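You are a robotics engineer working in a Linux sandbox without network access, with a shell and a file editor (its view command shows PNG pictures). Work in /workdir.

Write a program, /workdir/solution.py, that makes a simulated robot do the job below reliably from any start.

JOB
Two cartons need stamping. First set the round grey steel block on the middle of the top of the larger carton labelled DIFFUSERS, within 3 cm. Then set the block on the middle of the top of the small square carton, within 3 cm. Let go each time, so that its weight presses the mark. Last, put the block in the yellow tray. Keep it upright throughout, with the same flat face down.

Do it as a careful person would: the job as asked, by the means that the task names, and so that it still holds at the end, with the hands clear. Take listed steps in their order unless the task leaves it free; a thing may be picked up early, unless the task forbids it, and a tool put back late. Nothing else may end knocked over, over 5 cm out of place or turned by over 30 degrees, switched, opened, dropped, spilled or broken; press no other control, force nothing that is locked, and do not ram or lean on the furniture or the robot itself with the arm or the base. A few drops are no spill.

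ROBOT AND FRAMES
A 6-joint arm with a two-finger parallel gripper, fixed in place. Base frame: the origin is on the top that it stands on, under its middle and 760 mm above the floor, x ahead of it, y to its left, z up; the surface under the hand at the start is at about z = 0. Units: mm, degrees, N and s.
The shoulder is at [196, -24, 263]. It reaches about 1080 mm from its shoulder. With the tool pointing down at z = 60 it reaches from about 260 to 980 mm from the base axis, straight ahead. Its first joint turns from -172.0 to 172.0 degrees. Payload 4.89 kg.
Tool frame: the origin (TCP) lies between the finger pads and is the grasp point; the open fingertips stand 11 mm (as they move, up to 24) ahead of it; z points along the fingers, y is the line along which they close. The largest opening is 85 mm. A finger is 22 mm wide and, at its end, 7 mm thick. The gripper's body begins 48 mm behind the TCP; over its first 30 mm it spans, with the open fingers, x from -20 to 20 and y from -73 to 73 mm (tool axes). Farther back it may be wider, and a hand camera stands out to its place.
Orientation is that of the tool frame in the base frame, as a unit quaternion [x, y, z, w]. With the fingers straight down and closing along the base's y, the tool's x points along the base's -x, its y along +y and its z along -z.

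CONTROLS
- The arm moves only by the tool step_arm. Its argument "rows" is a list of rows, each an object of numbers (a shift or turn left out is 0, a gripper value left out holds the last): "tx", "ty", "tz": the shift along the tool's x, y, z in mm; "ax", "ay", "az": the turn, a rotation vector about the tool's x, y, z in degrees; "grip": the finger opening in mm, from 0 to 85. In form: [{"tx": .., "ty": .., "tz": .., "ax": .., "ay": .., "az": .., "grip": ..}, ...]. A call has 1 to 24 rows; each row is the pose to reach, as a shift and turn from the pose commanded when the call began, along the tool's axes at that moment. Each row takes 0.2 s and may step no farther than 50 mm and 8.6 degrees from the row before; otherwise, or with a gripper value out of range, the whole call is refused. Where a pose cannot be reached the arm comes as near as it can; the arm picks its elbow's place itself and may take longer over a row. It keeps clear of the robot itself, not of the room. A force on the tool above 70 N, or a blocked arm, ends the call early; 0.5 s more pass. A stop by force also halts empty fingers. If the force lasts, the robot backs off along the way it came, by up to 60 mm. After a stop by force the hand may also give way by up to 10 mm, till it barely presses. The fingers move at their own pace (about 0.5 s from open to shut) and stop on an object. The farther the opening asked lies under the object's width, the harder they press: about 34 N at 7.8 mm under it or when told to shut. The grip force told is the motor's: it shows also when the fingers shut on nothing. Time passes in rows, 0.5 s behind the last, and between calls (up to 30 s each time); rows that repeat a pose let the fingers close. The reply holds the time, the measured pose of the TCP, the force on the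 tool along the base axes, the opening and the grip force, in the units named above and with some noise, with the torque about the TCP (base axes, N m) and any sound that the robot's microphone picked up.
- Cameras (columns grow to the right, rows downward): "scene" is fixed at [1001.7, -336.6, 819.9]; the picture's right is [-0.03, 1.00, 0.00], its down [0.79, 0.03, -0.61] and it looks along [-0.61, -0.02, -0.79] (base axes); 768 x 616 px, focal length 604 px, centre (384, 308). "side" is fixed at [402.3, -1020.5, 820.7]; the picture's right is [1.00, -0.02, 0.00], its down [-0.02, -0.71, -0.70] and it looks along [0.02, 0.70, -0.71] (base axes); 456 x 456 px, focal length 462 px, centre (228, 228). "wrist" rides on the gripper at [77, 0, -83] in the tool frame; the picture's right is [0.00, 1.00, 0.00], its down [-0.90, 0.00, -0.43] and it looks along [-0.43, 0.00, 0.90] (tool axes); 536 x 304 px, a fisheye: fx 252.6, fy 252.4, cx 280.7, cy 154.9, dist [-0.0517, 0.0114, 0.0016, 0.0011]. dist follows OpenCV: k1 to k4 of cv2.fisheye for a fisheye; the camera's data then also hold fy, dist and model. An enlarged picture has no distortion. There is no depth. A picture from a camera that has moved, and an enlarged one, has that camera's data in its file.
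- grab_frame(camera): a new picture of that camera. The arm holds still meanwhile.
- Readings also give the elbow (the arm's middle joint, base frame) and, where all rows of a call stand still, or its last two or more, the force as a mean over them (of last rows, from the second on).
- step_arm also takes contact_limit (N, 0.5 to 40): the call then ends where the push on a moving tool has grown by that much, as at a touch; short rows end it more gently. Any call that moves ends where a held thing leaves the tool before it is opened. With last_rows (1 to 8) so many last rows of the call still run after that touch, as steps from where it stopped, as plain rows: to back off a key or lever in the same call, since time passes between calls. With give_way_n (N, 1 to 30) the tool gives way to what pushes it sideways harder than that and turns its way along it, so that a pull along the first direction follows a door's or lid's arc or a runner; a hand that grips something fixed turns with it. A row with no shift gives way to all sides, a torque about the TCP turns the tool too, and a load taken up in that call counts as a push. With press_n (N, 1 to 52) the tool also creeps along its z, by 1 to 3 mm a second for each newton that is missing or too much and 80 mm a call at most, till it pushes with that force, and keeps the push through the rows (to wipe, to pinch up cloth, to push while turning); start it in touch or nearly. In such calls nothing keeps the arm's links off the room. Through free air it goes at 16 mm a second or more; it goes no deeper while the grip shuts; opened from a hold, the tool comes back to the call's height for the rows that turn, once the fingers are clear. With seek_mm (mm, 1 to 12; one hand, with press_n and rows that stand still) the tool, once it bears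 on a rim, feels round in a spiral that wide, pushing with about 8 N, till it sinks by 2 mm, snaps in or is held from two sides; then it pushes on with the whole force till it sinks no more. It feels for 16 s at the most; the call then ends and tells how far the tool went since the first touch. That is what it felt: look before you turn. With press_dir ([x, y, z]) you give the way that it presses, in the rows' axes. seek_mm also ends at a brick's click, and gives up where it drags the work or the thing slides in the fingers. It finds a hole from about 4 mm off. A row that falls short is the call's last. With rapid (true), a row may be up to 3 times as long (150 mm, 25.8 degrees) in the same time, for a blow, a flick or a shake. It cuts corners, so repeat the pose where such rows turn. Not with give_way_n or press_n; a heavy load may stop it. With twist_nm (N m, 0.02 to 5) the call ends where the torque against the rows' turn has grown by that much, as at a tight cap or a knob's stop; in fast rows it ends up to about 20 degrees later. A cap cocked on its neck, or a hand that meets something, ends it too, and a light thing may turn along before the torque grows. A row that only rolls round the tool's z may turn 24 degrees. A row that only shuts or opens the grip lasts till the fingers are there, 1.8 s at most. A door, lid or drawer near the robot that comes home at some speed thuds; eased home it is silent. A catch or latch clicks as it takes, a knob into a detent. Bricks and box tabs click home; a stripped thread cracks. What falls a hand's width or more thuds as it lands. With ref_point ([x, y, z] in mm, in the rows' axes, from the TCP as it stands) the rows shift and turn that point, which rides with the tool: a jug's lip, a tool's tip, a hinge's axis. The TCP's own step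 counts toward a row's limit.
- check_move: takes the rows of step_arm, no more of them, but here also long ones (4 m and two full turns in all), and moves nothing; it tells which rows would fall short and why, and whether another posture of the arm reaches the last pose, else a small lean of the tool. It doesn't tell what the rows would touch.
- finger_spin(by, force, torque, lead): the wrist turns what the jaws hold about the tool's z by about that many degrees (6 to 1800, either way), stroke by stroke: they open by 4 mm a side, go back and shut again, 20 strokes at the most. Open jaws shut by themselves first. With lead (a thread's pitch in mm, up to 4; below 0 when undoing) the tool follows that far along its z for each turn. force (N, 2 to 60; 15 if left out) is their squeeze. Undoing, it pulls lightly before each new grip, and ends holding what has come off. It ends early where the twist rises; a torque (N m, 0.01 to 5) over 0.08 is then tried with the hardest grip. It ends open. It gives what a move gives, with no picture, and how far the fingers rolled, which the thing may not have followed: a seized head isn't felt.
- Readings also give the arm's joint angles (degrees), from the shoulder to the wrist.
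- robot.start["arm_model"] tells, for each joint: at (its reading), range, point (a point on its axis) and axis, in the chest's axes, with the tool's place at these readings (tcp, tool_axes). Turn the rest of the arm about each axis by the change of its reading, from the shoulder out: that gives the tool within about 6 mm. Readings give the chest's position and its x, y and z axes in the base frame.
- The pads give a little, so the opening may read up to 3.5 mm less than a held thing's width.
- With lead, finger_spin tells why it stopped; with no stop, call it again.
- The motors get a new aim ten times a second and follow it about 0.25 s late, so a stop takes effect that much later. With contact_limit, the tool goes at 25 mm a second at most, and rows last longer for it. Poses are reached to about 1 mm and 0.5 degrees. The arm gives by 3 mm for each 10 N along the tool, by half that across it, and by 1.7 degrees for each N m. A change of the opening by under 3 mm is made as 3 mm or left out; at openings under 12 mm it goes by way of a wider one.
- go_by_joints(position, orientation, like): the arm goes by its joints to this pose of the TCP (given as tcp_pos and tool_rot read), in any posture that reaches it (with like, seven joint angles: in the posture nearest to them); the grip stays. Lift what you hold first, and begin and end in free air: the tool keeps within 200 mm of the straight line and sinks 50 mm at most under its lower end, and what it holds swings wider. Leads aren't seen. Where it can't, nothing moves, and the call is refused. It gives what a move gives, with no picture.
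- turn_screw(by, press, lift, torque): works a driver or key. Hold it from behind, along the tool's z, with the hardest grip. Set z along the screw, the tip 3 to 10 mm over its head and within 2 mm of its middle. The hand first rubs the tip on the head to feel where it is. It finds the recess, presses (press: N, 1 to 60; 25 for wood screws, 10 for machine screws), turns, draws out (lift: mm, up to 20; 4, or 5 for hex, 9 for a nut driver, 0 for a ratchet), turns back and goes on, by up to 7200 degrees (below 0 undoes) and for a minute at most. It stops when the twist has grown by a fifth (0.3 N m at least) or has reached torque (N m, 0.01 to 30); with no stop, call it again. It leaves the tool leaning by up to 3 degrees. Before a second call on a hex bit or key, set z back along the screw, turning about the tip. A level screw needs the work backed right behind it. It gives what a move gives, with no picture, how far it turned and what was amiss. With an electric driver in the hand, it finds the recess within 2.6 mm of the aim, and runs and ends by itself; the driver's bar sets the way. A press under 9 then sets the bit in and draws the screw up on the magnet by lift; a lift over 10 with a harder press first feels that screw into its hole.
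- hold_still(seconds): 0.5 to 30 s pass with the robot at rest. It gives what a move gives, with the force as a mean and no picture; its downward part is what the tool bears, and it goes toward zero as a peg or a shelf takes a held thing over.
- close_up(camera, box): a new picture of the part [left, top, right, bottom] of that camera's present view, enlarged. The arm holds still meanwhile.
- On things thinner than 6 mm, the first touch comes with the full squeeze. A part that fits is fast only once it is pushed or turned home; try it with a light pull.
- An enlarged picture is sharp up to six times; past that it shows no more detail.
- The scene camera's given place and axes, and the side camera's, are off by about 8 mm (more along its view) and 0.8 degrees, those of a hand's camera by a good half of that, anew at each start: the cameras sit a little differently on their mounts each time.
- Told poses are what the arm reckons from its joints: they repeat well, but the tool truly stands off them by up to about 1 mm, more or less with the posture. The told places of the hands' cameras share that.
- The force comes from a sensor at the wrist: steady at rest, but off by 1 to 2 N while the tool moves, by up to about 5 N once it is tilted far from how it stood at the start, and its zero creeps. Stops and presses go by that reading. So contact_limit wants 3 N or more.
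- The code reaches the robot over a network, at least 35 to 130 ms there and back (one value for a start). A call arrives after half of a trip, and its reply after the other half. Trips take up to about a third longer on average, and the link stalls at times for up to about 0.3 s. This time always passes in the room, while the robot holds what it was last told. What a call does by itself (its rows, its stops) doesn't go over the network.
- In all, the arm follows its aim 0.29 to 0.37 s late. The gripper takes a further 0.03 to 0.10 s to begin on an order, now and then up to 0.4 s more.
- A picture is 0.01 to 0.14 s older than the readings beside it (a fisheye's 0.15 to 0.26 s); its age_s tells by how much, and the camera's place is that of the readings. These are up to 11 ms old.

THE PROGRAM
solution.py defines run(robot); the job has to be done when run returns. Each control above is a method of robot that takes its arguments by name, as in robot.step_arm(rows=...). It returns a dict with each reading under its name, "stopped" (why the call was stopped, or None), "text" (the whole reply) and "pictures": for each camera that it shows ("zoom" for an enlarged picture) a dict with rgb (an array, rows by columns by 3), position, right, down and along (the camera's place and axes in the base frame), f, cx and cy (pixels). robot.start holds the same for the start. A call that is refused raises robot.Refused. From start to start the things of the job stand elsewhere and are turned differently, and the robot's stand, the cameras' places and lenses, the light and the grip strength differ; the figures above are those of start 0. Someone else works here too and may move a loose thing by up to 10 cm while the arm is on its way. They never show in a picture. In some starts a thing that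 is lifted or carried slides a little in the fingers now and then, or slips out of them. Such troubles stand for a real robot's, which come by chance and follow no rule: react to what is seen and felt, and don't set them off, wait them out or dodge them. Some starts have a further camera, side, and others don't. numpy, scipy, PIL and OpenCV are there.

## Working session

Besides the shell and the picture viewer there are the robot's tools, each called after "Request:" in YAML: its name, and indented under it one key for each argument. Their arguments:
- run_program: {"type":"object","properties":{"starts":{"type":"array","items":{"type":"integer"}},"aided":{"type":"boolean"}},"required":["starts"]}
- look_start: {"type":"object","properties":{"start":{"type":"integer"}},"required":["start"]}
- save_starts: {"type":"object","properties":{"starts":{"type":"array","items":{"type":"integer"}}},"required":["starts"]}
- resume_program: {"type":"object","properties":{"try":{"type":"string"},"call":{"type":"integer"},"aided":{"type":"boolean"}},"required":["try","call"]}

Start 0 reads:
clock: 0.0
tcp_pos: [114.2, -460.9, 310.8]
tool_rot: [0.0, 1.0, 0.0, 0.0]
contact_force: [0.0, 0.0, 0.0]
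ft_torque: [0.0, 0.0, 0.0]
width: 85.1
finger_force: 0.1
joint angles: [-100.1, -3.3, 0.0, 113.3, 110.0, 90.0, -100.1]
elbow: [71.0, 22.9, 687.1]
chest position: [0.1, -0.1, 263.1]
chest axes: [[1.0, 0.0, 0.0], [0.0, 1.0, 0.0], [0.0, 0.0, 1.0]]
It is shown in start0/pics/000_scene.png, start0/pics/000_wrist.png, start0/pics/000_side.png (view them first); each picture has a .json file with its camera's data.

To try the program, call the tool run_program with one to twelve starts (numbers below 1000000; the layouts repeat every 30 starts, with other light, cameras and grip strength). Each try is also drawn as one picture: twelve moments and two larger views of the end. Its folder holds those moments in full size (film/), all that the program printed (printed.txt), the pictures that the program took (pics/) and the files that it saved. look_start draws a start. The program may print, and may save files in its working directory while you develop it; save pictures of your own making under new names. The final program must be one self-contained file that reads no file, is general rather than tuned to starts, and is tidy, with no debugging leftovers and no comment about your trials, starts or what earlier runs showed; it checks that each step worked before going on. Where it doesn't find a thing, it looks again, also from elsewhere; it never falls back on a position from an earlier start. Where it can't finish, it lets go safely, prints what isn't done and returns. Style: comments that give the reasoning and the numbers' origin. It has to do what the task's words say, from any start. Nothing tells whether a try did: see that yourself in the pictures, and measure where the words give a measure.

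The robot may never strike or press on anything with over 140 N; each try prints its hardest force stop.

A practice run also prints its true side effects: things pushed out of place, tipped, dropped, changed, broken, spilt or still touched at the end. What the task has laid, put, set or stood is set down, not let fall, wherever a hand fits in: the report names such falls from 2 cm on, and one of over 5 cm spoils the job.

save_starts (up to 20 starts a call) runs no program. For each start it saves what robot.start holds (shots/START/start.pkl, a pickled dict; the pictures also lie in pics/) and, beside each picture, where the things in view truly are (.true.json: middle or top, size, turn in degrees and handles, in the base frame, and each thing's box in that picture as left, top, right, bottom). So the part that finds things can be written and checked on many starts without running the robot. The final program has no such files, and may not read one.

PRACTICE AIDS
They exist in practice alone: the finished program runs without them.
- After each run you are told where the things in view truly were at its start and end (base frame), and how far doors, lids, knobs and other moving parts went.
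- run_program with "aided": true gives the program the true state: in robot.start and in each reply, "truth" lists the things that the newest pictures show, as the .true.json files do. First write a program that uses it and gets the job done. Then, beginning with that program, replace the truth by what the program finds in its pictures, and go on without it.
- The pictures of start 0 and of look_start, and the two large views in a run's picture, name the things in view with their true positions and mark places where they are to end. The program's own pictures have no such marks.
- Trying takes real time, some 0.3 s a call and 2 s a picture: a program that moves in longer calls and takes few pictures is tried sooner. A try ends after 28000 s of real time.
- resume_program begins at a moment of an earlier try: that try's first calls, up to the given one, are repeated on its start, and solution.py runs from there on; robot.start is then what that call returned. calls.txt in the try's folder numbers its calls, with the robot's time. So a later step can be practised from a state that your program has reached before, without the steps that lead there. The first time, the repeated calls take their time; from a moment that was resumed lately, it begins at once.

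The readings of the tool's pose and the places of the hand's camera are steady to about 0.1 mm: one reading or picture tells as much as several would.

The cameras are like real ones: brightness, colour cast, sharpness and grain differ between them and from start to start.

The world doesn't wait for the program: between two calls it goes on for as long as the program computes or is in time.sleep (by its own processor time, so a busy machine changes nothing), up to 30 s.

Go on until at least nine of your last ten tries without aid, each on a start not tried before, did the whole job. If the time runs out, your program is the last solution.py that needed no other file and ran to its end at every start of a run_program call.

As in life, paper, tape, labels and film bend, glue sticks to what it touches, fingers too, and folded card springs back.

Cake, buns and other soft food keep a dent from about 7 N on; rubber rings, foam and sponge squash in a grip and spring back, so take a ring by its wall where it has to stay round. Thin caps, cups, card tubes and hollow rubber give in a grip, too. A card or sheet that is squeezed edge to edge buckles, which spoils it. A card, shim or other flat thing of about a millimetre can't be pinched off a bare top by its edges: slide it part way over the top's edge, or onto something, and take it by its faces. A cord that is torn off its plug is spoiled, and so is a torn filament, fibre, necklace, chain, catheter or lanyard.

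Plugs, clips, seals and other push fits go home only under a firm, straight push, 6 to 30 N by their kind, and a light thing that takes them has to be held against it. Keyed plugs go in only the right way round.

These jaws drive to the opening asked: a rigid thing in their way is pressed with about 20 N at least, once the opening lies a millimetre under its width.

```bash
cd /workdir; ls -laR . | head -50; cat start0/pics/*.json
```

```text
.:
total 16
drwxr-xr-x  4 agent agent 4096 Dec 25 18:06 .
drwxr-xr-x 22 root  root  4096 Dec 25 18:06 ..
drwxr-xr-x  2 agent agent 4096 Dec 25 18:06 pics
drwxr-xr-x  3 agent agent 4096 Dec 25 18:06 start0

./pics:
total 8
drwxr-xr-x 2 agent agent 4096 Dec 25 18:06 .
drwxr-xr-x 4 agent agent 4096 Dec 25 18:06 ..

./start0:
total 12
drwxr-xr-x 3 agent agent 4096 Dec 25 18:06 .
drwxr-xr-x 4 agent agent 4096 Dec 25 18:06 ..
drwxr-xr-x 2 agent agent 4096 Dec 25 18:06 pics

./start0/pics:
total 1224
drwxr-xr-x 2 agent agent   4096 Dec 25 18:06 .
drwxr-xr-x 3 agent agent   4096 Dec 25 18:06 ..
-rw-r--r-- 1 agent agent    197 Jan  1  1970 000_scene.json
-rw-r--r-- 1 agent agent 704499 Jan  1  1970 000_scene.png
-rw-r--r-- 1 agent agent    196 Jan  1  1970 000_side.json
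-rw-r--r-- 1 agent agent 296222 Jan  1  1970 000_side.png
-rw-r--r-- 1 agent agent    268 Jan  1  1970 000_wrist.json
-rw-r--r-- 1 agent agent 228853 Jan  1  1970 000_wrist.png
{"position": [1001.7, -336.6, 819.9], "right": [-0.0327, 0.9995, 0.0], "down": [0.7885, 0.0258, -0.6145], "along": [-0.6142, -0.0201, -0.7889], "f": 603.5, "cx": 384.0, "cy": 308.0, "age_s": 0.075}{"position": [402.3, -1020.5, 820.7], "right": [0.9997, -0.0225, 0.0], "down": [-0.016, -0.7097, -0.7043], "along": [0.0159, 0.7041, -0.7099], "f": 462.2, "cx": 228.0, "cy": 228.0, "age_s": 0.059}{"position": [38.0, -460.7, 393.2], "right": [-0.0004, 1.0, 0.0004], "down": [0.9033, 0.0002, 0.4289], "along": [0.4289, 0.0006, -0.9033], "f": 252.6, "cx": 280.7, "cy": 154.9, "fy": 252.4, "dist": [-0.0517, 0.0114, 0.0016, 0.0011], "model": "fisheye", "age_s": 0.183}
```

View /workdir/start0/pics/000_scene.png

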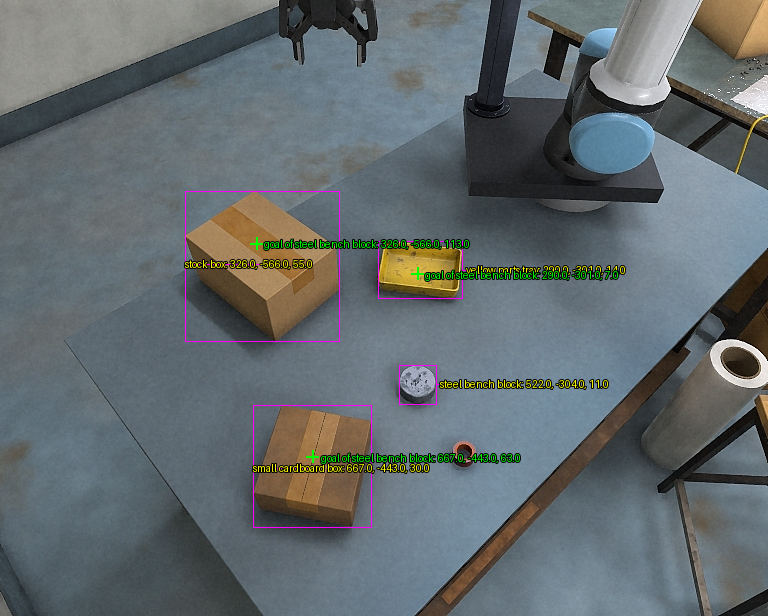

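View /workdir/start0/pics/000_wrist.png

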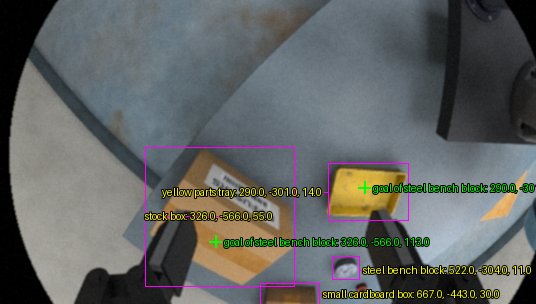

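View /workdir/start0/pics/000_side.png

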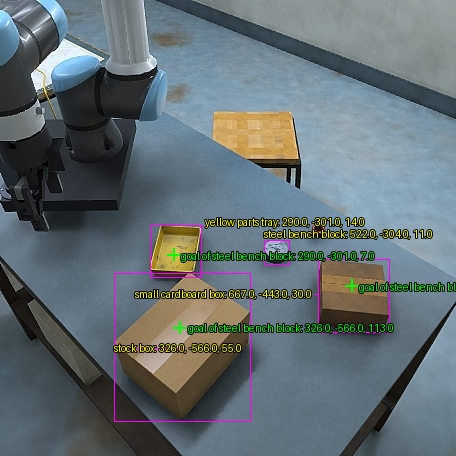

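Request:
save_starts:
  starts: [0,1,2,3,4,5,6,7,8,9,10,11,12,13,14,15,16,17,18,19]

```text
shots/0: start.pkl, pics/000_scene.true.json, pics/000_wrist.true.json, pics/000_side.true.json
shots/1: start.pkl, pics/000_scene.true.json, pics/000_wrist.true.json, pics/000_side.true.json
shots/2: start.pkl, pics/000_scene.true.json, pics/000_wrist.true.json, pics/000_side.true.json
shots/3: start.pkl, pics/000_scene.true.json, pics/000_wrist.true.json, pics/000_side.true.json
shots/4: start.pkl, pics/000_scene.true.json, pics/000_wrist.true.json, pics/000_side.true.json
shots/5: start.pkl, pics/000_scene.true.json, pics/000_wrist.true.json, pics/000_side.true.json
shots/6: start.pkl, pics/000_scene.true.json, pics/000_wrist.true.json, pics/000_side.true.json
shots/7: start.pkl, pics/000_scene.true.json, pics/000_wrist.true.json, pics/000_side.true.json
shots/8: start.pkl, pics/000_scene.true.json, pics/000_wrist.true.json, pics/000_side.true.json
shots/9: start.pkl, pics/000_scene.true.json, pics/000_wrist.true.json, pics/000_side.true.json
shots/10: start.pkl, pics/000_scene.true.json, pics/000_wrist.true.json, pics/000_side.true.json
shots/11: start.pkl, pics/000_scene.true.json, pics/000_wrist.true.json, pics/000_side.true.json
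shots/12: start.pkl, pics/000_scene.true.json, pics/000_wrist.true.json, pics/000_side.true.json
shots/13: start.pkl, pics/000_scene.true.json, pics/000_wrist.true.json, pics/000_side.true.json
shots/14: start.pkl, pics/000_scene.true.json, pics/000_wrist.true.json, pics/000_side.true.json
shots/15: start.pkl, pics/000_scene.true.json, pics/000_wrist.true.json, pics/000_side.true.json
shots/16: start.pkl, pics/000_scene.true.json, pics/000_wrist.true.json, pics/000_side.true.json
shots/17: start.pkl, pics/000_scene.true.json, pics/000_wrist.true.json, pics/000_side.true.json
shots/18: start.pkl, pics/000_scene.true.json, pics/000_wrist.true.json, pics/000_side.true.json
shots/19: start.pkl, pics/000_scene.true.json, pics/000_wrist.true.json, pics/000_side.true.json
```

```bash
cd /workdir; ls -R shots | head -40; cat shots/0/pics/*.true.json; python3 -c "
import pickle
d=pickle.load(open('shots/0/start.pkl','rb'))
for k,v in d.items():
    if k=='pictures':
        for c,p in v.items(): print(c,{a:(b if a!='rgb' else b.shape) for a,b in p.items()})
    else: print(k,v)
"; nproc; python3 -V; python3 -c "import cv2,scipy,numpy;print(cv2.__version__,scipy.__version__,numpy.__version__)"; pip list 2>/dev/null
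```

```text
shots:
0
1
10
11
12
13
14
15
16
17
18
19
2
3
4
5
6
7
8
9

shots/0:
pics
start.pkl

shots/0/pics:
000_scene.json
000_scene.png
000_scene.true.json
000_side.json
000_side.png
000_side.true.json
000_wrist.json
000_wrist.png
000_wrist.true.json

shots/1:
pics
start.pkl
{"time_s": 0.0, "things": [{"name": "steel bench block", "centre": [522.0, -304.0, 11.0], "size": [57.0, 57.0, 22.0], "yaw": 78.0, "tilt": 0, "foot_top_z": [0.0, 22.0], "box": [399, 365, 436, 404]}, {"name": "stock box", "centre": [326.0, -566.0, 55.0], "size": [200.0, 150.0, 110.0], "yaw": -129.0, "tilt": 0, "foot_top_z": [0.0, 110.0], "box": [185, 191, 339, 341]}, {"name": "small cardboard box", "centre": [667.0, -443.0, 30.0], "size": [130.0, 130.0, 60.0], "yaw": -8.0, "tilt": 0, "foot_top_z": [0.0, 60.0], "box": [253, 405, 371, 527]}, {"name": "yellow parts tray", "centre": [290.0, -301.0, 14.0], "size": [140.0, 100.0, 28.0], "yaw": 84.0, "tilt": 0, "foot_top_z": [0.0, 28.0], "box": [378, 241, 462, 298]}]}{"time_s": 0.0, "things": [{"name": "steel bench block", "centre": [522.0, -304.0, 11.0], "size": [57.0, 57.0, 22.0], "yaw": 78.0, "tilt": 0, "foot_top_z": [0.0, 22.0], "box": [264, 240, 289, 264]}, {"name": "stock box", "centre": [326.0, -566.0, 55.0], "size": [200.0, 150.0, 110.0], "yaw": -129.0, "tilt": 0, "foot_top_z": [0.0, 110.0], "box": [114, 273, 250, 421]}, {"name": "small cardboard box", "centre": [667.0, -443.0, 30.0], "size": [130.0, 130.0, 60.0], "yaw": -8.0, "tilt": 0, "foot_top_z": [0.0, 60.0], "box": [318, 259, 389, 332]}, {"name": "yellow parts tray", "centre": [290.0, -301.0, 14.0], "size": [140.0, 100.0, 28.0], "yaw": 84.0, "tilt": 0, "foot_top_z": [0.0, 28.0], "box": [150, 225, 201, 277]}]}{"time_s": 0.0, "things": [{"name": "steel bench block", "centre": [522.0, -304.0, 11.0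], "size": [57.0, 57.0, 22.0], "yaw": 78.0, "tilt": 0, "foot_top_z": [0.0, 22.0], "box": [332, 256, 359, 279]}, {"name": "stock box", "centre": [326.0, -566.0, 55.0], "size": [200.0, 150.0, 110.0], "yaw": -129.0, "tilt": 0, "foot_top_z": [0.0, 110.0], "box": [145, 147, 294, 286]}, {"name": "small cardboard box", "centre": [667.0, -443.0, 30.0], "size": [130.0, 130.0, 60.0], "yaw": -8.0, "tilt": 0, "foot_top_z": [0.0, 60.0], "box": [260, 283, 319, 324]}, {"name": "yellow parts tray", "centre": [290.0, -301.0, 14.0], "size": [140.0, 100.0, 28.0], "yaw": 84.0, "tilt": 0, "foot_top_z": [0.0, 28.0], "box": [328, 163, 408, 220]}]}stopped None
text clock: 0.0
tcp_pos: [114.2, -460.9, 310.8]
tool_rot: [0.0, 1.0, 0.0, 0.0]
contact_force: [0.0, 0.0, 0.0]
ft_torque: [0.0, 0.0, 0.0]
width: 85.1
finger_force: 0.1
joint angles: [-100.1, -3.3, 0.0, 113.3, 110.0, 90.0, -100.1]
elbow: [71.0, 22.9, 687.1]
chest position: [0.1, -0.1, 263.1]
chest axes: [[1.0, 0.0, 0.0], [0.0, 1.0, 0.0], [0.0, 0.0, 1.0]]
clock 0.0
tcp_pos [114.2, -460.9, 310.8]
tool_rot [0.0, 1.0, 0.0, 0.0]
contact_force [0.0, 0.0, 0.0]
ft_torque [0.0, 0.0, 0.0]
width 85.1
finger_force 0.1
joint angles [-100.1, -3.3, 0.0, 113.3, 110.0, 90.0, -100.1]
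elbow [71.0, 22.9, 687.1]
chest position [0.1, -0.1, 263.1]
chest axes [[1.0, 0.0, 0.0], [0.0, 1.0, 0.0], [0.0, 0.0, 1.0]]
scene {'position': array([1001.7, -336.6,  819.9]), 'right': array([-0.0327,  0.9995,  0.    ]), 'down': array([ 0.7885,  0.0258, -0.6145]), 'along': array([-0.6142, -0.0201, -0.7889]), 'f': 603.5, 'cx': 384.0, 'cy': 308.0, 'age_s': 0.075, 'rgb': (616, 768, 3)}
wrist {'position': array([  38. , -460.7,  393.2]), 'right': array([-4.e-04,  1.e+00,  4.e-04]), 'down': array([9.033e-01, 2.000e-04, 4.289e-01]), 'along': array([ 4.289e-01,  6.000e-04, -9.033e-01]), 'f': 252.6, 'cx': 280.7, 'cy': 154.9, 'fy': 252.4, 'dist': array([-0.0517,  0.0114,  0.0016,  0.0011]), 'model': 'fisheye', 'age_s': 0.183, 'rgb': (304, 536, 3)}
side {'position': array([  402.3, -1020.5,   820.7]), 'right': array([ 0.9997, -0.0225,  0.    ]), 'down': array([-0.016 , -0.7097, -0.7043]), 'along': array([ 0.0159,  0.7041, -0.7099]), 'f': 462.2, 'cx': 228.0, 'cy': 228.0, 'age_s': 0.059, 'rgb': (456, 456, 3)}
arm_model {'at': [-100.07, -3.25, 0.0, 113.28, 110.03, 89.99, -100.05], 'range': [[-170.0, 170.0], [-95.0, 112.0], [0.0, 0.0], [2.0, 164.0], [-66.0, 273.0], [-170.0, 170.0], [-175.0, 175.0]], 'point': [[60.0, 0.0, 0.0], [195.9, -24.1, 0.0], [195.9, -24.1, 0.0], [71.1, 22.5, 424.4], [6.7, -340.1, 290.1], [131.8, -362.3, 290.1], [114.3, -460.8, 190.1]], 'axis': [[0.0, 0.0, 1.0], [0.9846, -0.1748, 0.0], [0.0, 0.0, 0.0], [0.9846, -0.1748, 0.0], [-0.9846, 0.1748, 0.0], [0.1748, 0.9846, 0.0], [0.0002, -0.0001, -1.0]], 'slides': [False, False, False, False, False, False, False], 'tcp': [114.3, -460.8, 48.0], 'tool_axes': [[-1.0, 0.0003, -0.0002], [0.0003, 1.0, -0.0001], [0.0002, -0.0001, -1.0]]}
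2
Python 3.13.15
4.12.0 1.16.1 2.3.5
```

Request:
save_starts:
  starts: [20,21,22,23,24,25,26,27,28,29,30,31,32,33,34,35,36,37,38,39]

```text
shots/20: start.pkl, pics/000_scene.true.json, pics/000_wrist.true.json, pics/000_side.true.json
shots/21: start.pkl, pics/000_scene.true.json, pics/000_wrist.true.json, pics/000_side.true.json
shots/22: start.pkl, pics/000_scene.true.json, pics/000_wrist.true.json, pics/000_side.true.json
shots/23: start.pkl, pics/000_scene.true.json, pics/000_wrist.true.json, pics/000_side.true.json
shots/24: start.pkl, pics/000_scene.true.json, pics/000_wrist.true.json, pics/000_side.true.json
shots/25: start.pkl, pics/000_scene.true.json, pics/000_wrist.true.json, pics/000_side.true.json
shots/26: start.pkl, pics/000_scene.true.json, pics/000_wrist.true.json, pics/000_side.true.json
shots/27: start.pkl, pics/000_scene.true.json, pics/000_wrist.true.json, pics/000_side.true.json
shots/28: start.pkl, pics/000_scene.true.json, pics/000_wrist.true.json, pics/000_side.true.json
shots/29: start.pkl, pics/000_scene.true.json, pics/000_wrist.true.json, pics/000_side.true.json
shots/30: start.pkl, pics/000_scene.true.json, pics/000_wrist.true.json, pics/000_side.true.json
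shots/31: start.pkl, pics/000_scene.true.json, pics/000_wrist.true.json, pics/000_side.true.json
shots/32: start.pkl, pics/000_scene.true.json, pics/000_wrist.true.json, pics/000_side.true.json
shots/33: start.pkl, pics/000_scene.true.json, pics/000_wrist.true.json, pics/000_side.true.json
shots/34: start.pkl, pics/000_scene.true.json, pics/000_wrist.true.json, pics/000_side.true.json
shots/35: start.pkl, pics/000_scene.true.json, pics/000_wrist.true.json, pics/000_side.true.json
shots/36: start.pkl, pics/000_scene.true.json, pics/000_wrist.true.json, pics/000_side.true.json
shots/37: start.pkl, pics/000_scene.true.json, pics/000_wrist.true.json, pics/000_side.true.json
shots/38: start.pkl, pics/000_scene.true.json, pics/000_wrist.true.json, pics/000_side.true.json
shots/39: start.pkl, pics/000_scene.true.json, pics/000_wrist.true.json, pics/000_side.true.json
```

```bash
cd /workdir; cat > summ.py <<'E'
import pickle,json,glob,os,numpy as np
for s in sorted(map(int,os.listdir('shots'))):
    d=pickle.load(open(f'shots/{s}/start.pkl','rb'))
    print(s,d['tcp_pos'],d['tool_rot'],list(d['pictures']),d['pictures']['scene']['position'],d['pictures']['scene']['f'],d['pictures']['scene']['rgb'].shape,d['chest position'])
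    T={}
    for f in glob.glob(f'shots/{s}/pics/*.true.json'):
        for t in json.load(open(f))['things']: T[t['name']]=t
    for n,t in T.items(): print('    ',n,t['centre'],t['size'],t['yaw'])
E
python3 summ.py
```

```text
0 [114.2, -460.9, 310.8] [0.0, 1.0, 0.0, 0.0] ['scene', 'wrist', 'side'] [1001.7 -336.6  819.9] 603.5 (616, 768, 3) [0.1, -0.1, 263.1]
     steel bench block [522.0, -304.0, 11.0] [57.0, 57.0, 22.0] 78.0
     stock box [326.0, -566.0, 55.0] [200.0, 150.0, 110.0] -129.0
     small cardboard box [667.0, -443.0, 30.0] [130.0, 130.0, 60.0] -8.0
     yellow parts tray [290.0, -301.0, 14.0] [140.0, 100.0, 28.0] 84.0
1 [310.0, -533.1, 314.1] [0.0, 1.0, 0.0, 0.0] ['scene', 'wrist', 'side'] [ 800.2 -149.6  950.2] 663.3 (616, 768, 3) [-0.1, 0.2, 263.1]
     steel bench block [354.0, -117.0, 11.0] [57.0, 57.0, 22.0] 170.0
     stock box [339.0, -652.0, 55.0] [200.0, 150.0, 110.0] 39.0
     small cardboard box [646.0, -392.0, 30.0] [130.0, 130.0, 60.0] -159.0
     yellow parts tray [453.0, -305.0, 14.0] [140.0, 100.0, 28.0] -69.0
2 [232.4, -381.2, 256.9] [0.0, 1.0, 0.0, 0.0] ['scene', 'wrist', 'side'] [994.7   1.  623.8] 710.0 (616, 768, 3) [0.1, -0.1, 263.0]
     steel bench block [568.0, -156.0, 11.0] [57.0, 57.0, 22.0] -48.0
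     stock box [468.0, -621.0, 55.0] [200.0, 150.0, 110.0] -137.0
     small cardboard box [451.0, -395.0, 30.0] [130.0, 130.0, 60.0] 144.0
     yellow parts tray [277.0, -324.0, 14.0] [140.0, 100.0, 28.0] -39.0
3 [486.8, -245.8, 263.0] [0.0, 1.0, 0.0, 0.0] ['scene', 'wrist', 'side'] [  228.3 -1007.2   725.4] 757.9 (616, 768, 3) [-0.2, 0.1, 263.1]
     steel bench block [565.0, -442.0, 11.0] [57.0, 57.0, 22.0] 112.0
     stock box [450.0, -689.0, 55.0] [200.0, 150.0, 110.0] -93.0
     small cardboard box [668.0, -303.0, 30.0] [130.0, 130.0, 60.0] 79.0
     yellow parts tray [389.0, -263.0, 14.0] [140.0, 100.0, 28.0] 171.0
     insulating tape roll [588.0, -192.0, 9.0] [33.0, 33.0, 17.0] 135.0
4 [158.0, -557.5, 310.6] [0.0, 1.0, 0.0, 0.0] ['scene', 'wrist', 'side'] [ 974.6  130.7 1106.7] 846.2 (616, 768, 3) [-0.2, 0.0, 262.8]
     steel bench block [431.0, -452.0, 11.0] [57.0, 57.0, 22.0] 148.0
     stock box [376.0, -694.0, 55.0] [200.0, 150.0, 110.0] 141.0
     small cardboard box [636.0, -271.0, 30.0] [130.0, 130.0, 60.0] 171.0
     yellow parts tray [171.0, -488.0, 14.0] [140.0, 100.0, 28.0] -122.0
5 [363.7, -397.5, 322.5] [-0.001, 1.0, 0.0, -0.001] ['scene', 'wrist', 'side'] [-218.2 -507.7  806.3] 846.2 (616, 768, 3) [-0.2, 0.2, 263.0]
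     steel bench block [370.0, -339.0, 11.0] [57.0, 57.0, 22.0] -128.0
     stock box [365.0, -576.0, 55.0] [200.0, 150.0, 110.0] 151.0
     small cardboard box [527.0, -458.0, 30.0] [130.0, 130.0, 60.0] 35.0
     yellow parts tray [197.0, -406.0, 14.0] [140.0, 100.0, 28.0] -50.0
     insulating tape roll [573.0, -247.0, 9.0] [33.0, 33.0, 17.0] 135.0
6 [572.8, -78.6, 321.4] [0.001, 1.0, -0.001, 0.001] ['scene', 'wrist', 'side'] [ 210.3 -917.4  752.7] 685.9 (616, 768, 3) [0.1, 0.1, 263.0]
     steel bench block [226.0, -247.0, 11.0] [57.0, 57.0, 22.0] 53.0
     stock box [496.0, -606.0, 55.0] [200.0, 150.0, 110.0] -29.0
     small cardboard box [687.0, -326.0, 30.0] [130.0, 130.0, 60.0] 67.0
     yellow parts tray [304.0, -383.0, 14.0] [140.0, 100.0, 28.0] 36.0
     insulating tape roll [484.0, -209.0, 9.0] [33.0, 33.0, 17.0] 135.0
7 [558.6, -124.0, 314.7] [0.0, 1.0, 0.0, -0.001] ['scene', 'wrist', 'side'] [1004.4 -429.6  900.1] 662.2 (616, 768, 3) [0.3, 0.2, 262.9]
     steel bench block [370.0, -89.0, 11.0] [57.0, 57.0, 22.0] -43.0
     stock box [744.0, -299.0, 55.0] [200.0, 150.0, 110.0] -21.0
     small cardboard box [753.0, 71.0, 30.0] [130.0, 130.0, 60.0] 67.0
     yellow parts tray [135.0, -283.0, 14.0] [140.0, 100.0, 28.0] -162.0
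     insulating tape roll [371.0, 80.0, 9.0] [33.0, 33.0, 17.0] -180.0
8 [496.4, -84.5, 275.5] [0.002, 1.0, 0.0, 0.0] ['scene', 'wrist', 'side'] [554.7 556.5 703.7] 655.8 (616, 768, 3) [-0.2, -0.1, 262.8]
     steel bench block [363.0, 131.0, 11.0] [57.0, 57.0, 22.0] 167.0
     stock box [523.0, -470.0, 55.0] [200.0, 150.0, 110.0] 27.0
     small cardboard box [667.0, -152.0, 30.0] [130.0, 130.0, 60.0] -139.0
     yellow parts tray [444.0, -116.0, 14.0] [140.0, 100.0, 28.0] 0.0
     insulating tape roll [507.0, 30.0, 9.0] [33.0, 33.0, 17.0] 135.0
9 [250.5, -402.0, 277.0] [0.0, 1.0, 0.0, 0.0] ['scene', 'wrist', 'side'] [ 248.7 -984.7  738.9] 719.5 (616, 768, 3) [-0.0, -0.0, 262.9]
     steel bench block [349.0, -317.0, 11.0] [57.0, 57.0, 22.0] -125.0
     stock box [430.0, -659.0, 55.0] [200.0, 150.0, 110.0] 139.0
     small cardboard box [660.0, -247.0, 30.0] [130.0, 130.0, 60.0] 1.0
     yellow parts tray [144.0, -359.0, 14.0] [140.0, 100.0, 28.0] -70.0
     insulating tape roll [479.0, -214.0, 9.0] [33.0, 33.0, 17.0] 135.0
10 [475.5, -75.0, 360.0] [-0.001, 1.0, -0.001, 0.0] ['scene', 'wrist', 'side'] [  58.5 -959.5  568.9] 764.7 (616, 768, 3) [0.2, 0.1, 263.0]
     steel bench block [446.0, -151.0, 11.0] [57.0, 57.0, 22.0] 178.0
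     stock box [423.0, -602.0, 55.0] [200.0, 150.0, 110.0] -136.0
     small cardboard box [518.0, -286.0, 30.0] [130.0, 130.0, 60.0] 99.0
     yellow parts tray [288.0, -324.0, 14.0] [140.0, 100.0, 28.0] 32.0
     insulating tape roll [615.0, -148.0, 9.0] [33.0, 33.0, 17.0] 135.0
11 [99.2, 548.9, 313.8] [0.0, 1.0, 0.0, 0.0] ['scene', 'wrist', 'side'] [828.9 445.8 857.2] 722.7 (616, 768, 3) [0.1, -0.1, 263.0]
     steel bench block [60.0, 357.0, 11.0] [57.0, 57.0, 22.0] -46.0
     stock box [395.0, 491.0, 55.0] [200.0, 150.0, 110.0] 139.0
     small cardboard box [294.0, 817.0, 30.0] [130.0, 130.0, 60.0] -64.0
     yellow parts tray [90.0, 540.0, 14.0] [140.0, 100.0, 28.0] 74.0
     insulating tape roll [42.0, 651.0, 9.0] [33.0, 33.0, 17.0] -135.0
12 [-25.8, -559.8, 333.4] [0.0, 1.0, 0.0, 0.0] ['scene', 'wrist', 'side'] [758.6 -69.4 854.3] 643.2 (616, 768, 3) [-0.1, 0.2, 263.1]
     steel bench block [564.0, -540.0, 11.0] [57.0, 57.0, 22.0] -163.0
     stock box [380.0, -750.0, 55.0] [200.0, 150.0, 110.0] -29.0
     small cardboard box [663.0, -450.0, 30.0] [130.0, 130.0, 60.0] 47.0
     yellow parts tray [188.0, -479.0, 14.0] [140.0, 100.0, 28.0] -35.0
13 [10.0, 537.5, 293.8] [0.0, 1.0, 0.0, 0.0] ['scene', 'wrist', 'side'] [908.8 671.2 714.7] 618.7 (616, 768, 3) [0.0, 0.1, 263.0]
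     steel bench block [323.0, 451.0, 11.0] [57.0, 57.0, 22.0] 107.0
     stock box [384.0, 793.0, 55.0] [200.0, 150.0, 110.0] -57.0
     small cardboard box [27.0, 624.0, 30.0] [130.0, 130.0, 60.0] 150.0
     yellow parts tray [366.0, 244.0, 14.0] [140.0, 100.0, 28.0] 124.0
     insulating tape roll [19.0, 490.0, 9.0] [33.0, 33.0, 17.0] -90.0
14 [583.1, 40.1, 349.3] [0.0, 1.0, 0.0, 0.0] ['scene', 'wrist', 'side'] [   4.9 -469.9  801.9] 764.2 (616, 768, 3) [0.2, -0.0, 263.0]
     steel bench block [509.0, -42.0, 11.0] [57.0, 57.0, 22.0] 74.0
     stock box [737.0, -280.0, 55.0] [200.0, 150.0, 110.0] 86.0
     small cardboard box [739.0, 44.0, 30.0] [130.0, 130.0, 60.0] 86.0
     yellow parts tray [430.0, -265.0, 14.0] [140.0, 100.0, 28.0] -175.0
     insulating tape roll [574.0, 80.0, 9.0] [33.0, 33.0, 17.0] -180.0
15 [517.8, 272.2, 342.3] [0.001, 1.0, 0.0, -0.001] ['scene', 'wrist', 'side'] [-477.5  555.4 1232.6] 846.2 (616, 768, 3) [0.0, 0.2, 263.2]
     steel bench block [-8.0, 384.0, 11.0] [57.0, 57.0, 22.0] -49.0
     stock box [551.0, 510.0, 55.0] [200.0, 150.0, 110.0] 142.0
     small cardboard box [387.0, 719.0, 30.0] [130.0, 130.0, 60.0] 61.0
     yellow parts tray [278.0, 431.0, 14.0] [140.0, 100.0, 28.0] 0.0
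16 [407.1, -433.1, 335.1] [0.0, 1.0, 0.0, 0.0] ['scene', 'wrist', 'side'] [952.  160.  782.6] 619.9 (616, 768, 3) [0.0, -0.1, 262.9]
     steel bench block [493.0, 96.0, 11.0] [57.0, 57.0, 22.0] 157.0
     stock box [702.0, -349.0, 55.0] [200.0, 150.0, 110.0] -100.0
     small cardboard box [673.0, -51.0, 30.0] [130.0, 130.0, 60.0] 141.0
     yellow parts tray [304.0, -202.0, 14.0] [140.0, 100.0, 28.0] -116.0
17 [87.8, -443.8, 278.9] [0.0, 1.0, 0.0, 0.0] ['scene', 'wrist', 'side'] [ 684.7  359.3 1086.6] 846.2 (616, 768, 3) [0.0, 0.1, 262.9]
     steel bench block [419.0, -347.0, 11.0] [57.0, 57.0, 22.0] -144.0
     stock box [344.0, -595.0, 55.0] [200.0, 150.0, 110.0] -47.0
     small cardboard box [569.0, -246.0, 30.0] [130.0, 130.0, 60.0] 19.0
     yellow parts tray [333.0, -234.0, 14.0] [140.0, 100.0, 28.0] 45.0
18 [472.6, -98.7, 345.8] [0.0, 1.0, -0.001, 0.0] ['scene', 'wrist', 'side'] [768.7 500.3 770.8] 732.6 (616, 768, 3) [-0.1, 0.1, 262.9]
     steel bench block [324.0, 126.0, 11.0] [57.0, 57.0, 22.0] -173.0
     stock box [760.0, -329.0, 55.0] [200.0, 150.0, 110.0] -99.0
     small cardboard box [584.0, 110.0, 30.0] [130.0, 130.0, 60.0] -10.0
     yellow parts tray [287.0, -188.0, 14.0] [140.0, 100.0, 28.0] -29.0
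     insulating tape roll [410.0, 80.0, 9.0] [33.0, 33.0, 17.0] -180.0
19 [342.1, -391.1, 328.5] [0.0, 1.0, 0.0, 0.0] ['scene', 'wrist', 'side'] [ 178.3 -841.   763.5] 819.2 (616, 768, 3) [-0.1, -0.1, 262.9]
     steel bench block [474.0, -402.0, 11.0] [57.0, 57.0, 22.0] -65.0
     stock box [506.0, -648.0, 55.0] [200.0, 150.0, 110.0] -135.0
     small cardboard box [591.0, -468.0, 30.0] [130.0, 130.0, 60.0] 46.0
     yellow parts tray [348.0, -515.0, 14.0] [140.0, 100.0, 28.0] -16.0
20 [441.9, -452.0, 263.5] [-0.001, 1.0, 0.0, 0.0] ['scene', 'wrist', 'side'] [816.3 -17.7 919.4] 631.3 (616, 768, 3) [0.1, 0.1, 263.1]
     steel bench block [488.0, -376.0, 11.0] [57.0, 57.0, 22.0] -94.0
     stock box [420.0, -725.0, 55.0] [200.0, 150.0, 110.0] -136.0
     small cardboard box [756.0, -330.0, 30.0] [130.0, 130.0, 60.0] -35.0
     yellow parts tray [182.0, -513.0, 14.0] [140.0, 100.0, 28.0] 26.0
     insulating tape roll [654.0, -258.0, 9.0] [33.0, 33.0, 17.0] 135.0
21 [135.6, -562.8, 256.3] [-0.001, 1.0, 0.0, 0.0] ['scene', 'wrist', 'side'] [ 688.7 -762.7  860.3] 780.8 (616, 768, 3) [0.1, 0.0, 263.1]
     steel bench block [225.0, -396.0, 11.0] [57.0, 57.0, 22.0] -10.0
     stock box [65.0, -800.0, 55.0] [200.0, 150.0, 110.0] -171.0
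     small cardboard box [349.0, -630.0, 30.0] [130.0, 130.0, 60.0] -84.0
     yellow parts tray [188.0, -256.0, 14.0] [140.0, 100.0, 28.0] -92.0
     insulating tape roll [413.0, -490.0, 9.0] [33.0, 33.0, 17.0] 90.0
22 [213.8, -595.9, 283.2] [0.0, 1.0, 0.0, 0.0] ['scene', 'wrist', 'side'] [1108.9 -302.6  684.4] 586.7 (616, 768, 3) [-0.0, -0.1, 262.9]
     steel bench block [344.0, -28.0, 11.0] [57.0, 57.0, 22.0] 82.0
     stock box [117.0, -505.0, 55.0] [200.0, 150.0, 110.0] 148.0
     small cardboard box [652.0, -421.0, 30.0] [130.0, 130.0, 60.0] 175.0
     yellow parts tray [274.0, -258.0, 14.0] [140.0, 100.0, 28.0] -3.0
23 [294.7, 389.6, 310.9] [0.0, 1.0, 0.0, 0.0] ['scene', 'wrist', 'side'] [1056.1   93.8  717.1] 677.7 (616, 768, 3) [-0.1, -0.1, 263.1]
     steel bench block [216.0, 241.0, 11.0] [57.0, 57.0, 22.0] -127.0
     stock box [585.0, 369.0, 55.0] [200.0, 150.0, 110.0] -124.0
     small cardboard box [394.0, 596.0, 30.0] [130.0, 130.0, 60.0] -63.0
     yellow parts tray [363.0, 7.0, 14.0] [140.0, 100.0, 28.0] -127.0
     insulating tape roll [85.0, 411.0, 9.0] [33.0, 33.0, 17.0] -135.0
24 [403.0, -259.9, 325.1] [0.0, 1.0, 0.0, 0.0] ['scene', 'wrist', 'side'] [-244.8 -497.9  825.7] 649.8 (616, 768, 3) [0.1, 0.1, 263.1]
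     steel bench block [421.0, -143.0, 11.0] [57.0, 57.0, 22.0] -123.0
     stock box [455.0, -674.0, 55.0] [200.0, 150.0, 110.0] -175.0
     small cardboard box [593.0, -356.0, 30.0] [130.0, 130.0, 60.0] -147.0
     yellow parts tray [150.0, -419.0, 14.0] [140.0, 100.0, 28.0] 97.0
     insulating tape roll [643.0, -177.0, 9.0] [33.0, 33.0, 17.0] 135.0
25 [429.5, -210.6, 282.9] [0.0, 1.0, -0.001, 0.0] ['scene', 'wrist', 'side'] [-112.9 -687.7  809.1] 753.1 (616, 768, 3) [-0.1, 0.0, 263.0]
     steel bench block [479.0, -180.0, 11.0] [57.0, 57.0, 22.0] -118.0
     stock box [404.0, -668.0, 55.0] [200.0, 150.0, 110.0] -133.0
     small cardboard box [559.0, -491.0, 30.0] [130.0, 130.0, 60.0] -137.0
     yellow parts tray [371.0, -425.0, 14.0] [140.0, 100.0, 28.0] -134.0
     insulating tape roll [547.0, -146.0, 9.0] [33.0, 33.0, 17.0] 135.0
26 [398.1, -230.1, 358.9] [0.0, 1.0, 0.0, 0.0] ['scene', 'wrist', 'side'] [875.8 100.1 700.8] 688.0 (616, 768, 3) [-0.1, 0.1, 263.0]
     steel bench block [623.0, -438.0, 11.0] [57.0, 57.0, 22.0] 110.0
     stock box [515.0, -657.0, 55.0] [200.0, 150.0, 110.0] -135.0
     small cardboard box [728.0, -304.0, 30.0] [130.0, 130.0, 60.0] 140.0
     yellow parts tray [479.0, -388.0, 14.0] [140.0, 100.0, 28.0] -148.0
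     insulating tape roll [643.0, -247.0, 9.0] [33.0, 33.0, 17.0] 135.0
27 [466.2, 48.3, 283.7] [0.0, 1.0, 0.0, 0.0] ['scene', 'wrist', 'side'] [1128.3  -94.6  632.7] 709.8 (616, 768, 3) [0.0, 0.0, 262.9]
     steel bench block [402.0, -338.0, 11.0] [57.0, 57.0, 22.0] -146.0
     stock box [419.0, -572.0, 55.0] [200.0, 150.0, 110.0] 84.0
     small cardboard box [672.0, -346.0, 30.0] [130.0, 130.0, 60.0] 93.0
     yellow parts tray [275.0, -213.0, 14.0] [140.0, 100.0, 28.0] -47.0
     insulating tape roll [532.0, -207.0, 9.0] [33.0, 33.0, 17.0] 135.0
28 [524.4, -164.4, 284.1] [0.0, 1.0, 0.0, 0.0] ['scene', 'wrist', 'side'] [  15.  -729.4  878.5] 829.8 (616, 768, 3) [0.1, 0.2, 263.1]
     steel bench block [510.0, -255.0, 11.0] [57.0, 57.0, 22.0] -158.0
     stock box [413.0, -588.0, 55.0] [200.0, 150.0, 110.0] -115.0
     small cardboard box [676.0, -454.0, 30.0] [130.0, 130.0, 60.0] -73.0
     yellow parts tray [286.0, -429.0, 14.0] [140.0, 100.0, 28.0] 133.0
     insulating tape roll [659.0, -263.0, 9.0] [33.0, 33.0, 17.0] 135.0
29 [523.8, -295.2, 287.5] [0.0, 1.0, 0.0, 0.0] ['scene', 'wrist', 'side'] [1012.1 -674.5  708.9] 703.4 (616, 768, 3) [0.0, -0.0, 262.9]
     steel bench block [432.0, 15.0, 11.0] [57.0, 57.0, 22.0] 93.0
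     stock box [617.0, -265.0, 55.0] [200.0, 150.0, 110.0] 153.0
     small cardboard box [762.0, 78.0, 30.0] [130.0, 130.0, 60.0] 95.0
     yellow parts tray [259.0, -333.0, 14.0] [140.0, 100.0, 28.0] 74.0
30 [223.1, -376.7, 344.5] [0.002, 1.0, 0.0, 0.001] ['scene', 'wrist', 'side'] [ -97.3 -683.1  904.4] 846.2 (616, 768, 3) [-0.2, 0.2, 263.0]
     steel bench block [522.0, -304.0, 11.0] [57.0, 57.0, 22.0] 78.0
     stock box [326.0, -566.0, 55.0] [200.0, 150.0, 110.0] -129.0
     small cardboard box [667.0, -443.0, 30.0] [130.0, 130.0, 60.0] -8.0
     yellow parts tray [290.0, -301.0, 14.0] [140.0, 100.0, 28.0] 85.0
31 [221.7, -540.9, 325.4] [0.0, 1.0, 0.0, 0.001] ['scene', 'wrist', 'side'] [ 978.4 -104.8  779.2] 673.5 (616, 768, 3) [-0.0, 0.2, 263.0]
     steel bench block [354.0, -117.0, 11.0] [57.0, 57.0, 22.0] 170.0
     stock box [339.0, -652.0, 55.0] [200.0, 150.0, 110.0] 39.0
     small cardboard box [646.0, -392.0, 30.0] [130.0, 130.0, 60.0] -159.0
     yellow parts tray [453.0, -305.0, 14.0] [140.0, 100.0, 28.0] -69.0
32 [202.1, -512.3, 332.0] [0.0, 1.0, 0.0, 0.0] ['scene', 'wrist', 'side'] [690.9 198.9 721.6] 671.9 (616, 768, 3) [0.1, 0.0, 263.0]
     steel bench block [568.0, -156.0, 11.0] [57.0, 57.0, 22.0] -48.0
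     stock box [468.0, -621.0, 55.0] [200.0, 150.0, 110.0] -137.0
     small cardboard box [451.0, -395.0, 30.0] [130.0, 130.0, 60.0] 144.0
     yellow parts tray [277.0, -324.0, 14.0] [140.0, 100.0, 28.0] -39.0
33 [548.2, -145.5, 353.2] [0.0, 1.0, 0.0, 0.0] ['scene', 'wrist', 'side'] [  123.1 -1321.9   865.6] 846.2 (616, 768, 3) [0.0, -0.0, 262.9]
     steel bench block [565.0, -442.0, 11.0] [57.0, 57.0, 22.0] 112.0
     stock box [450.0, -689.0, 55.0] [200.0, 150.0, 110.0] -93.0
     small cardboard box [668.0, -303.0, 30.0] [130.0, 130.0, 60.0] 79.0
     yellow parts tray [389.0, -263.0, 14.0] [140.0, 100.0, 28.0] 171.0
     insulating tape roll [588.0, -192.0, 9.0] [33.0, 33.0, 17.0] 135.0
34 [210.5, -588.2, 299.8] [0.0, 1.0, 0.0, 0.0] ['scene', 'wrist', 'side'] [757.9  51.8 825.5] 617.2 (616, 768, 3) [-0.0, -0.1, 263.0]
     steel bench block [431.0, -452.0, 11.0] [57.0, 57.0, 22.0] 148.0
     stock box [376.0, -694.0, 55.0] [200.0, 150.0, 110.0] 141.0
     small cardboard box [636.0, -271.0, 30.0] [130.0, 130.0, 60.0] 171.0
     yellow parts tray [171.0, -488.0, 14.0] [140.0, 100.0, 28.0] -122.0
35 [369.8, -429.6, 255.6] [0.0, 1.0, 0.0, 0.0] ['scene', 'wrist', 'side'] [-189.1 -910.5 1105. ] 846.2 (616, 768, 3) [-0.2, -0.0, 263.1]
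     steel bench block [370.0, -339.0, 11.0] [57.0, 57.0, 22.0] -128.0
     stock box [365.0, -576.0, 55.0] [200.0, 150.0, 110.0] 151.0
     small cardboard box [527.0, -458.0, 30.0] [130.0, 130.0, 60.0] 35.0
     yellow parts tray [197.0, -406.0, 14.0] [140.0, 100.0, 28.0] -50.0
     insulating tape roll [573.0, -247.0, 9.0] [33.0, 33.0, 17.0] 135.0
36 [508.5, -344.9, 301.1] [0.0, 1.0, 0.0, 0.001] ['scene', 'wrist', 'side'] [945.7 232.5 620.6] 846.2 (616, 768, 3) [-0.2, 0.1, 263.3]
     steel bench block [226.0, -247.0, 11.0] [57.0, 57.0, 22.0] 53.0
     stock box [496.0, -606.0, 55.0] [200.0, 150.0, 110.0] -29.0
     small cardboard box [687.0, -326.0, 30.0] [130.0, 130.0, 60.0] 67.0
     yellow parts tray [304.0, -383.0, 14.0] [140.0, 100.0, 28.0] 36.0
     insulating tape roll [484.0, -209.0, 9.0] [33.0, 33.0, 17.0] 135.0
37 [390.9, -447.7, 277.3] [0.0, 1.0, -0.001, 0.0] ['scene', 'wrist', 'side'] [1083.6 -423.9  851.5] 666.5 (616, 768, 3) [0.3, -0.1, 263.0]
     steel bench block [370.0, -89.0, 11.0] [57.0, 57.0, 22.0] -43.0
     stock box [744.0, -299.0, 55.0] [200.0, 150.0, 110.0] -21.0
     small cardboard box [753.0, 71.0, 30.0] [130.0, 130.0, 60.0] 67.0
     yellow parts tray [135.0, -283.0, 14.0] [140.0, 100.0, 28.0] -162.0
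38 [493.6, -240.5, 322.5] [0.001, 1.0, 0.001, -0.001] ['scene', 'wrist', 'side'] [901.7 -92.4 905.3] 647.8 (616, 768, 3) [0.1, 0.1, 263.0]
     steel bench block [363.0, 131.0, 11.0] [57.0, 57.0, 22.0] 167.0
     stock box [523.0, -470.0, 55.0] [200.0, 150.0, 110.0] 27.0
     small cardboard box [667.0, -152.0, 30.0] [130.0, 130.0, 60.0] -139.0
     yellow parts tray [444.0, -116.0, 14.0] [140.0, 100.0, 28.0] 0.0
     insulating tape roll [507.0, 30.0, 9.0] [33.0, 33.0, 17.0] 135.0
39 [415.6, -458.7, 347.9] [0.0, 1.0, -0.001, 0.001] ['scene', 'wrist', 'side'] [ 975.2 -170.3  857.1] 610.1 (616, 768, 3) [-0.1, -0.0, 263.1]
     steel bench block [349.0, -317.0, 11.0] [57.0, 57.0, 22.0] -125.0
     stock box [430.0, -659.0, 55.0] [200.0, 150.0, 110.0] 139.0
     small cardboard box [660.0, -247.0, 30.0] [130.0, 130.0, 60.0] 1.0
     yellow parts tray [144.0, -359.0, 14.0] [140.0, 100.0, 28.0] -70.0
     insulating tape roll [479.0, -214.0, 9.0] [33.0, 33.0, 17.0] 135.0
```

```bash
cd /workdir; mkdir -p view; cat > mont.py <<'E'
import pickle,sys,cv2,numpy as np
def mont(ims,cols,w):
    out=[]
    for im in ims:
        h=int(im.shape[0]*w/im.shape[1]); out.append(cv2.resize(im,(w,h),interpolation=cv2.INTER_AREA))
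    H=max(o.shape[0] for o in out)
    out=[np.pad(o,((0,H-o.shape[0]),(0,0),(0,0))) for o in out]
    while len(out)%cols: out.append(np.zeros_like(out[0]))
    return np.vstack([np.hstack(out[i:i+cols]) for i in range(0,len(out),cols)])
if __name__=='__main__':
  for cam,cols,w,n in (('scene',3,640,9),('wrist',4,500,20),('side',5,400,20)):
    for a in range(0,40,n):
        ims=[]
        for s in range(a,min(40,a+n)):
            im=pickle.load(open(f'shots/{s}/start.pkl','rb'))['pictures'][cam]['rgb'][...,::-1].copy()
            cv2.putText(im,str(s),(10,30),0,1,(0,0,255),2); ims.append(im)
        cv2.imwrite(f'view/{cam}{a}.jpg',mont(ims,cols,w),[1,92])
E
python3 mont.py; ls view
```

```text
scene0.jpg
scene18.jpg
scene27.jpg
scene36.jpg
scene9.jpg
side0.jpg
side20.jpg
wrist0.jpg
wrist20.jpg
```

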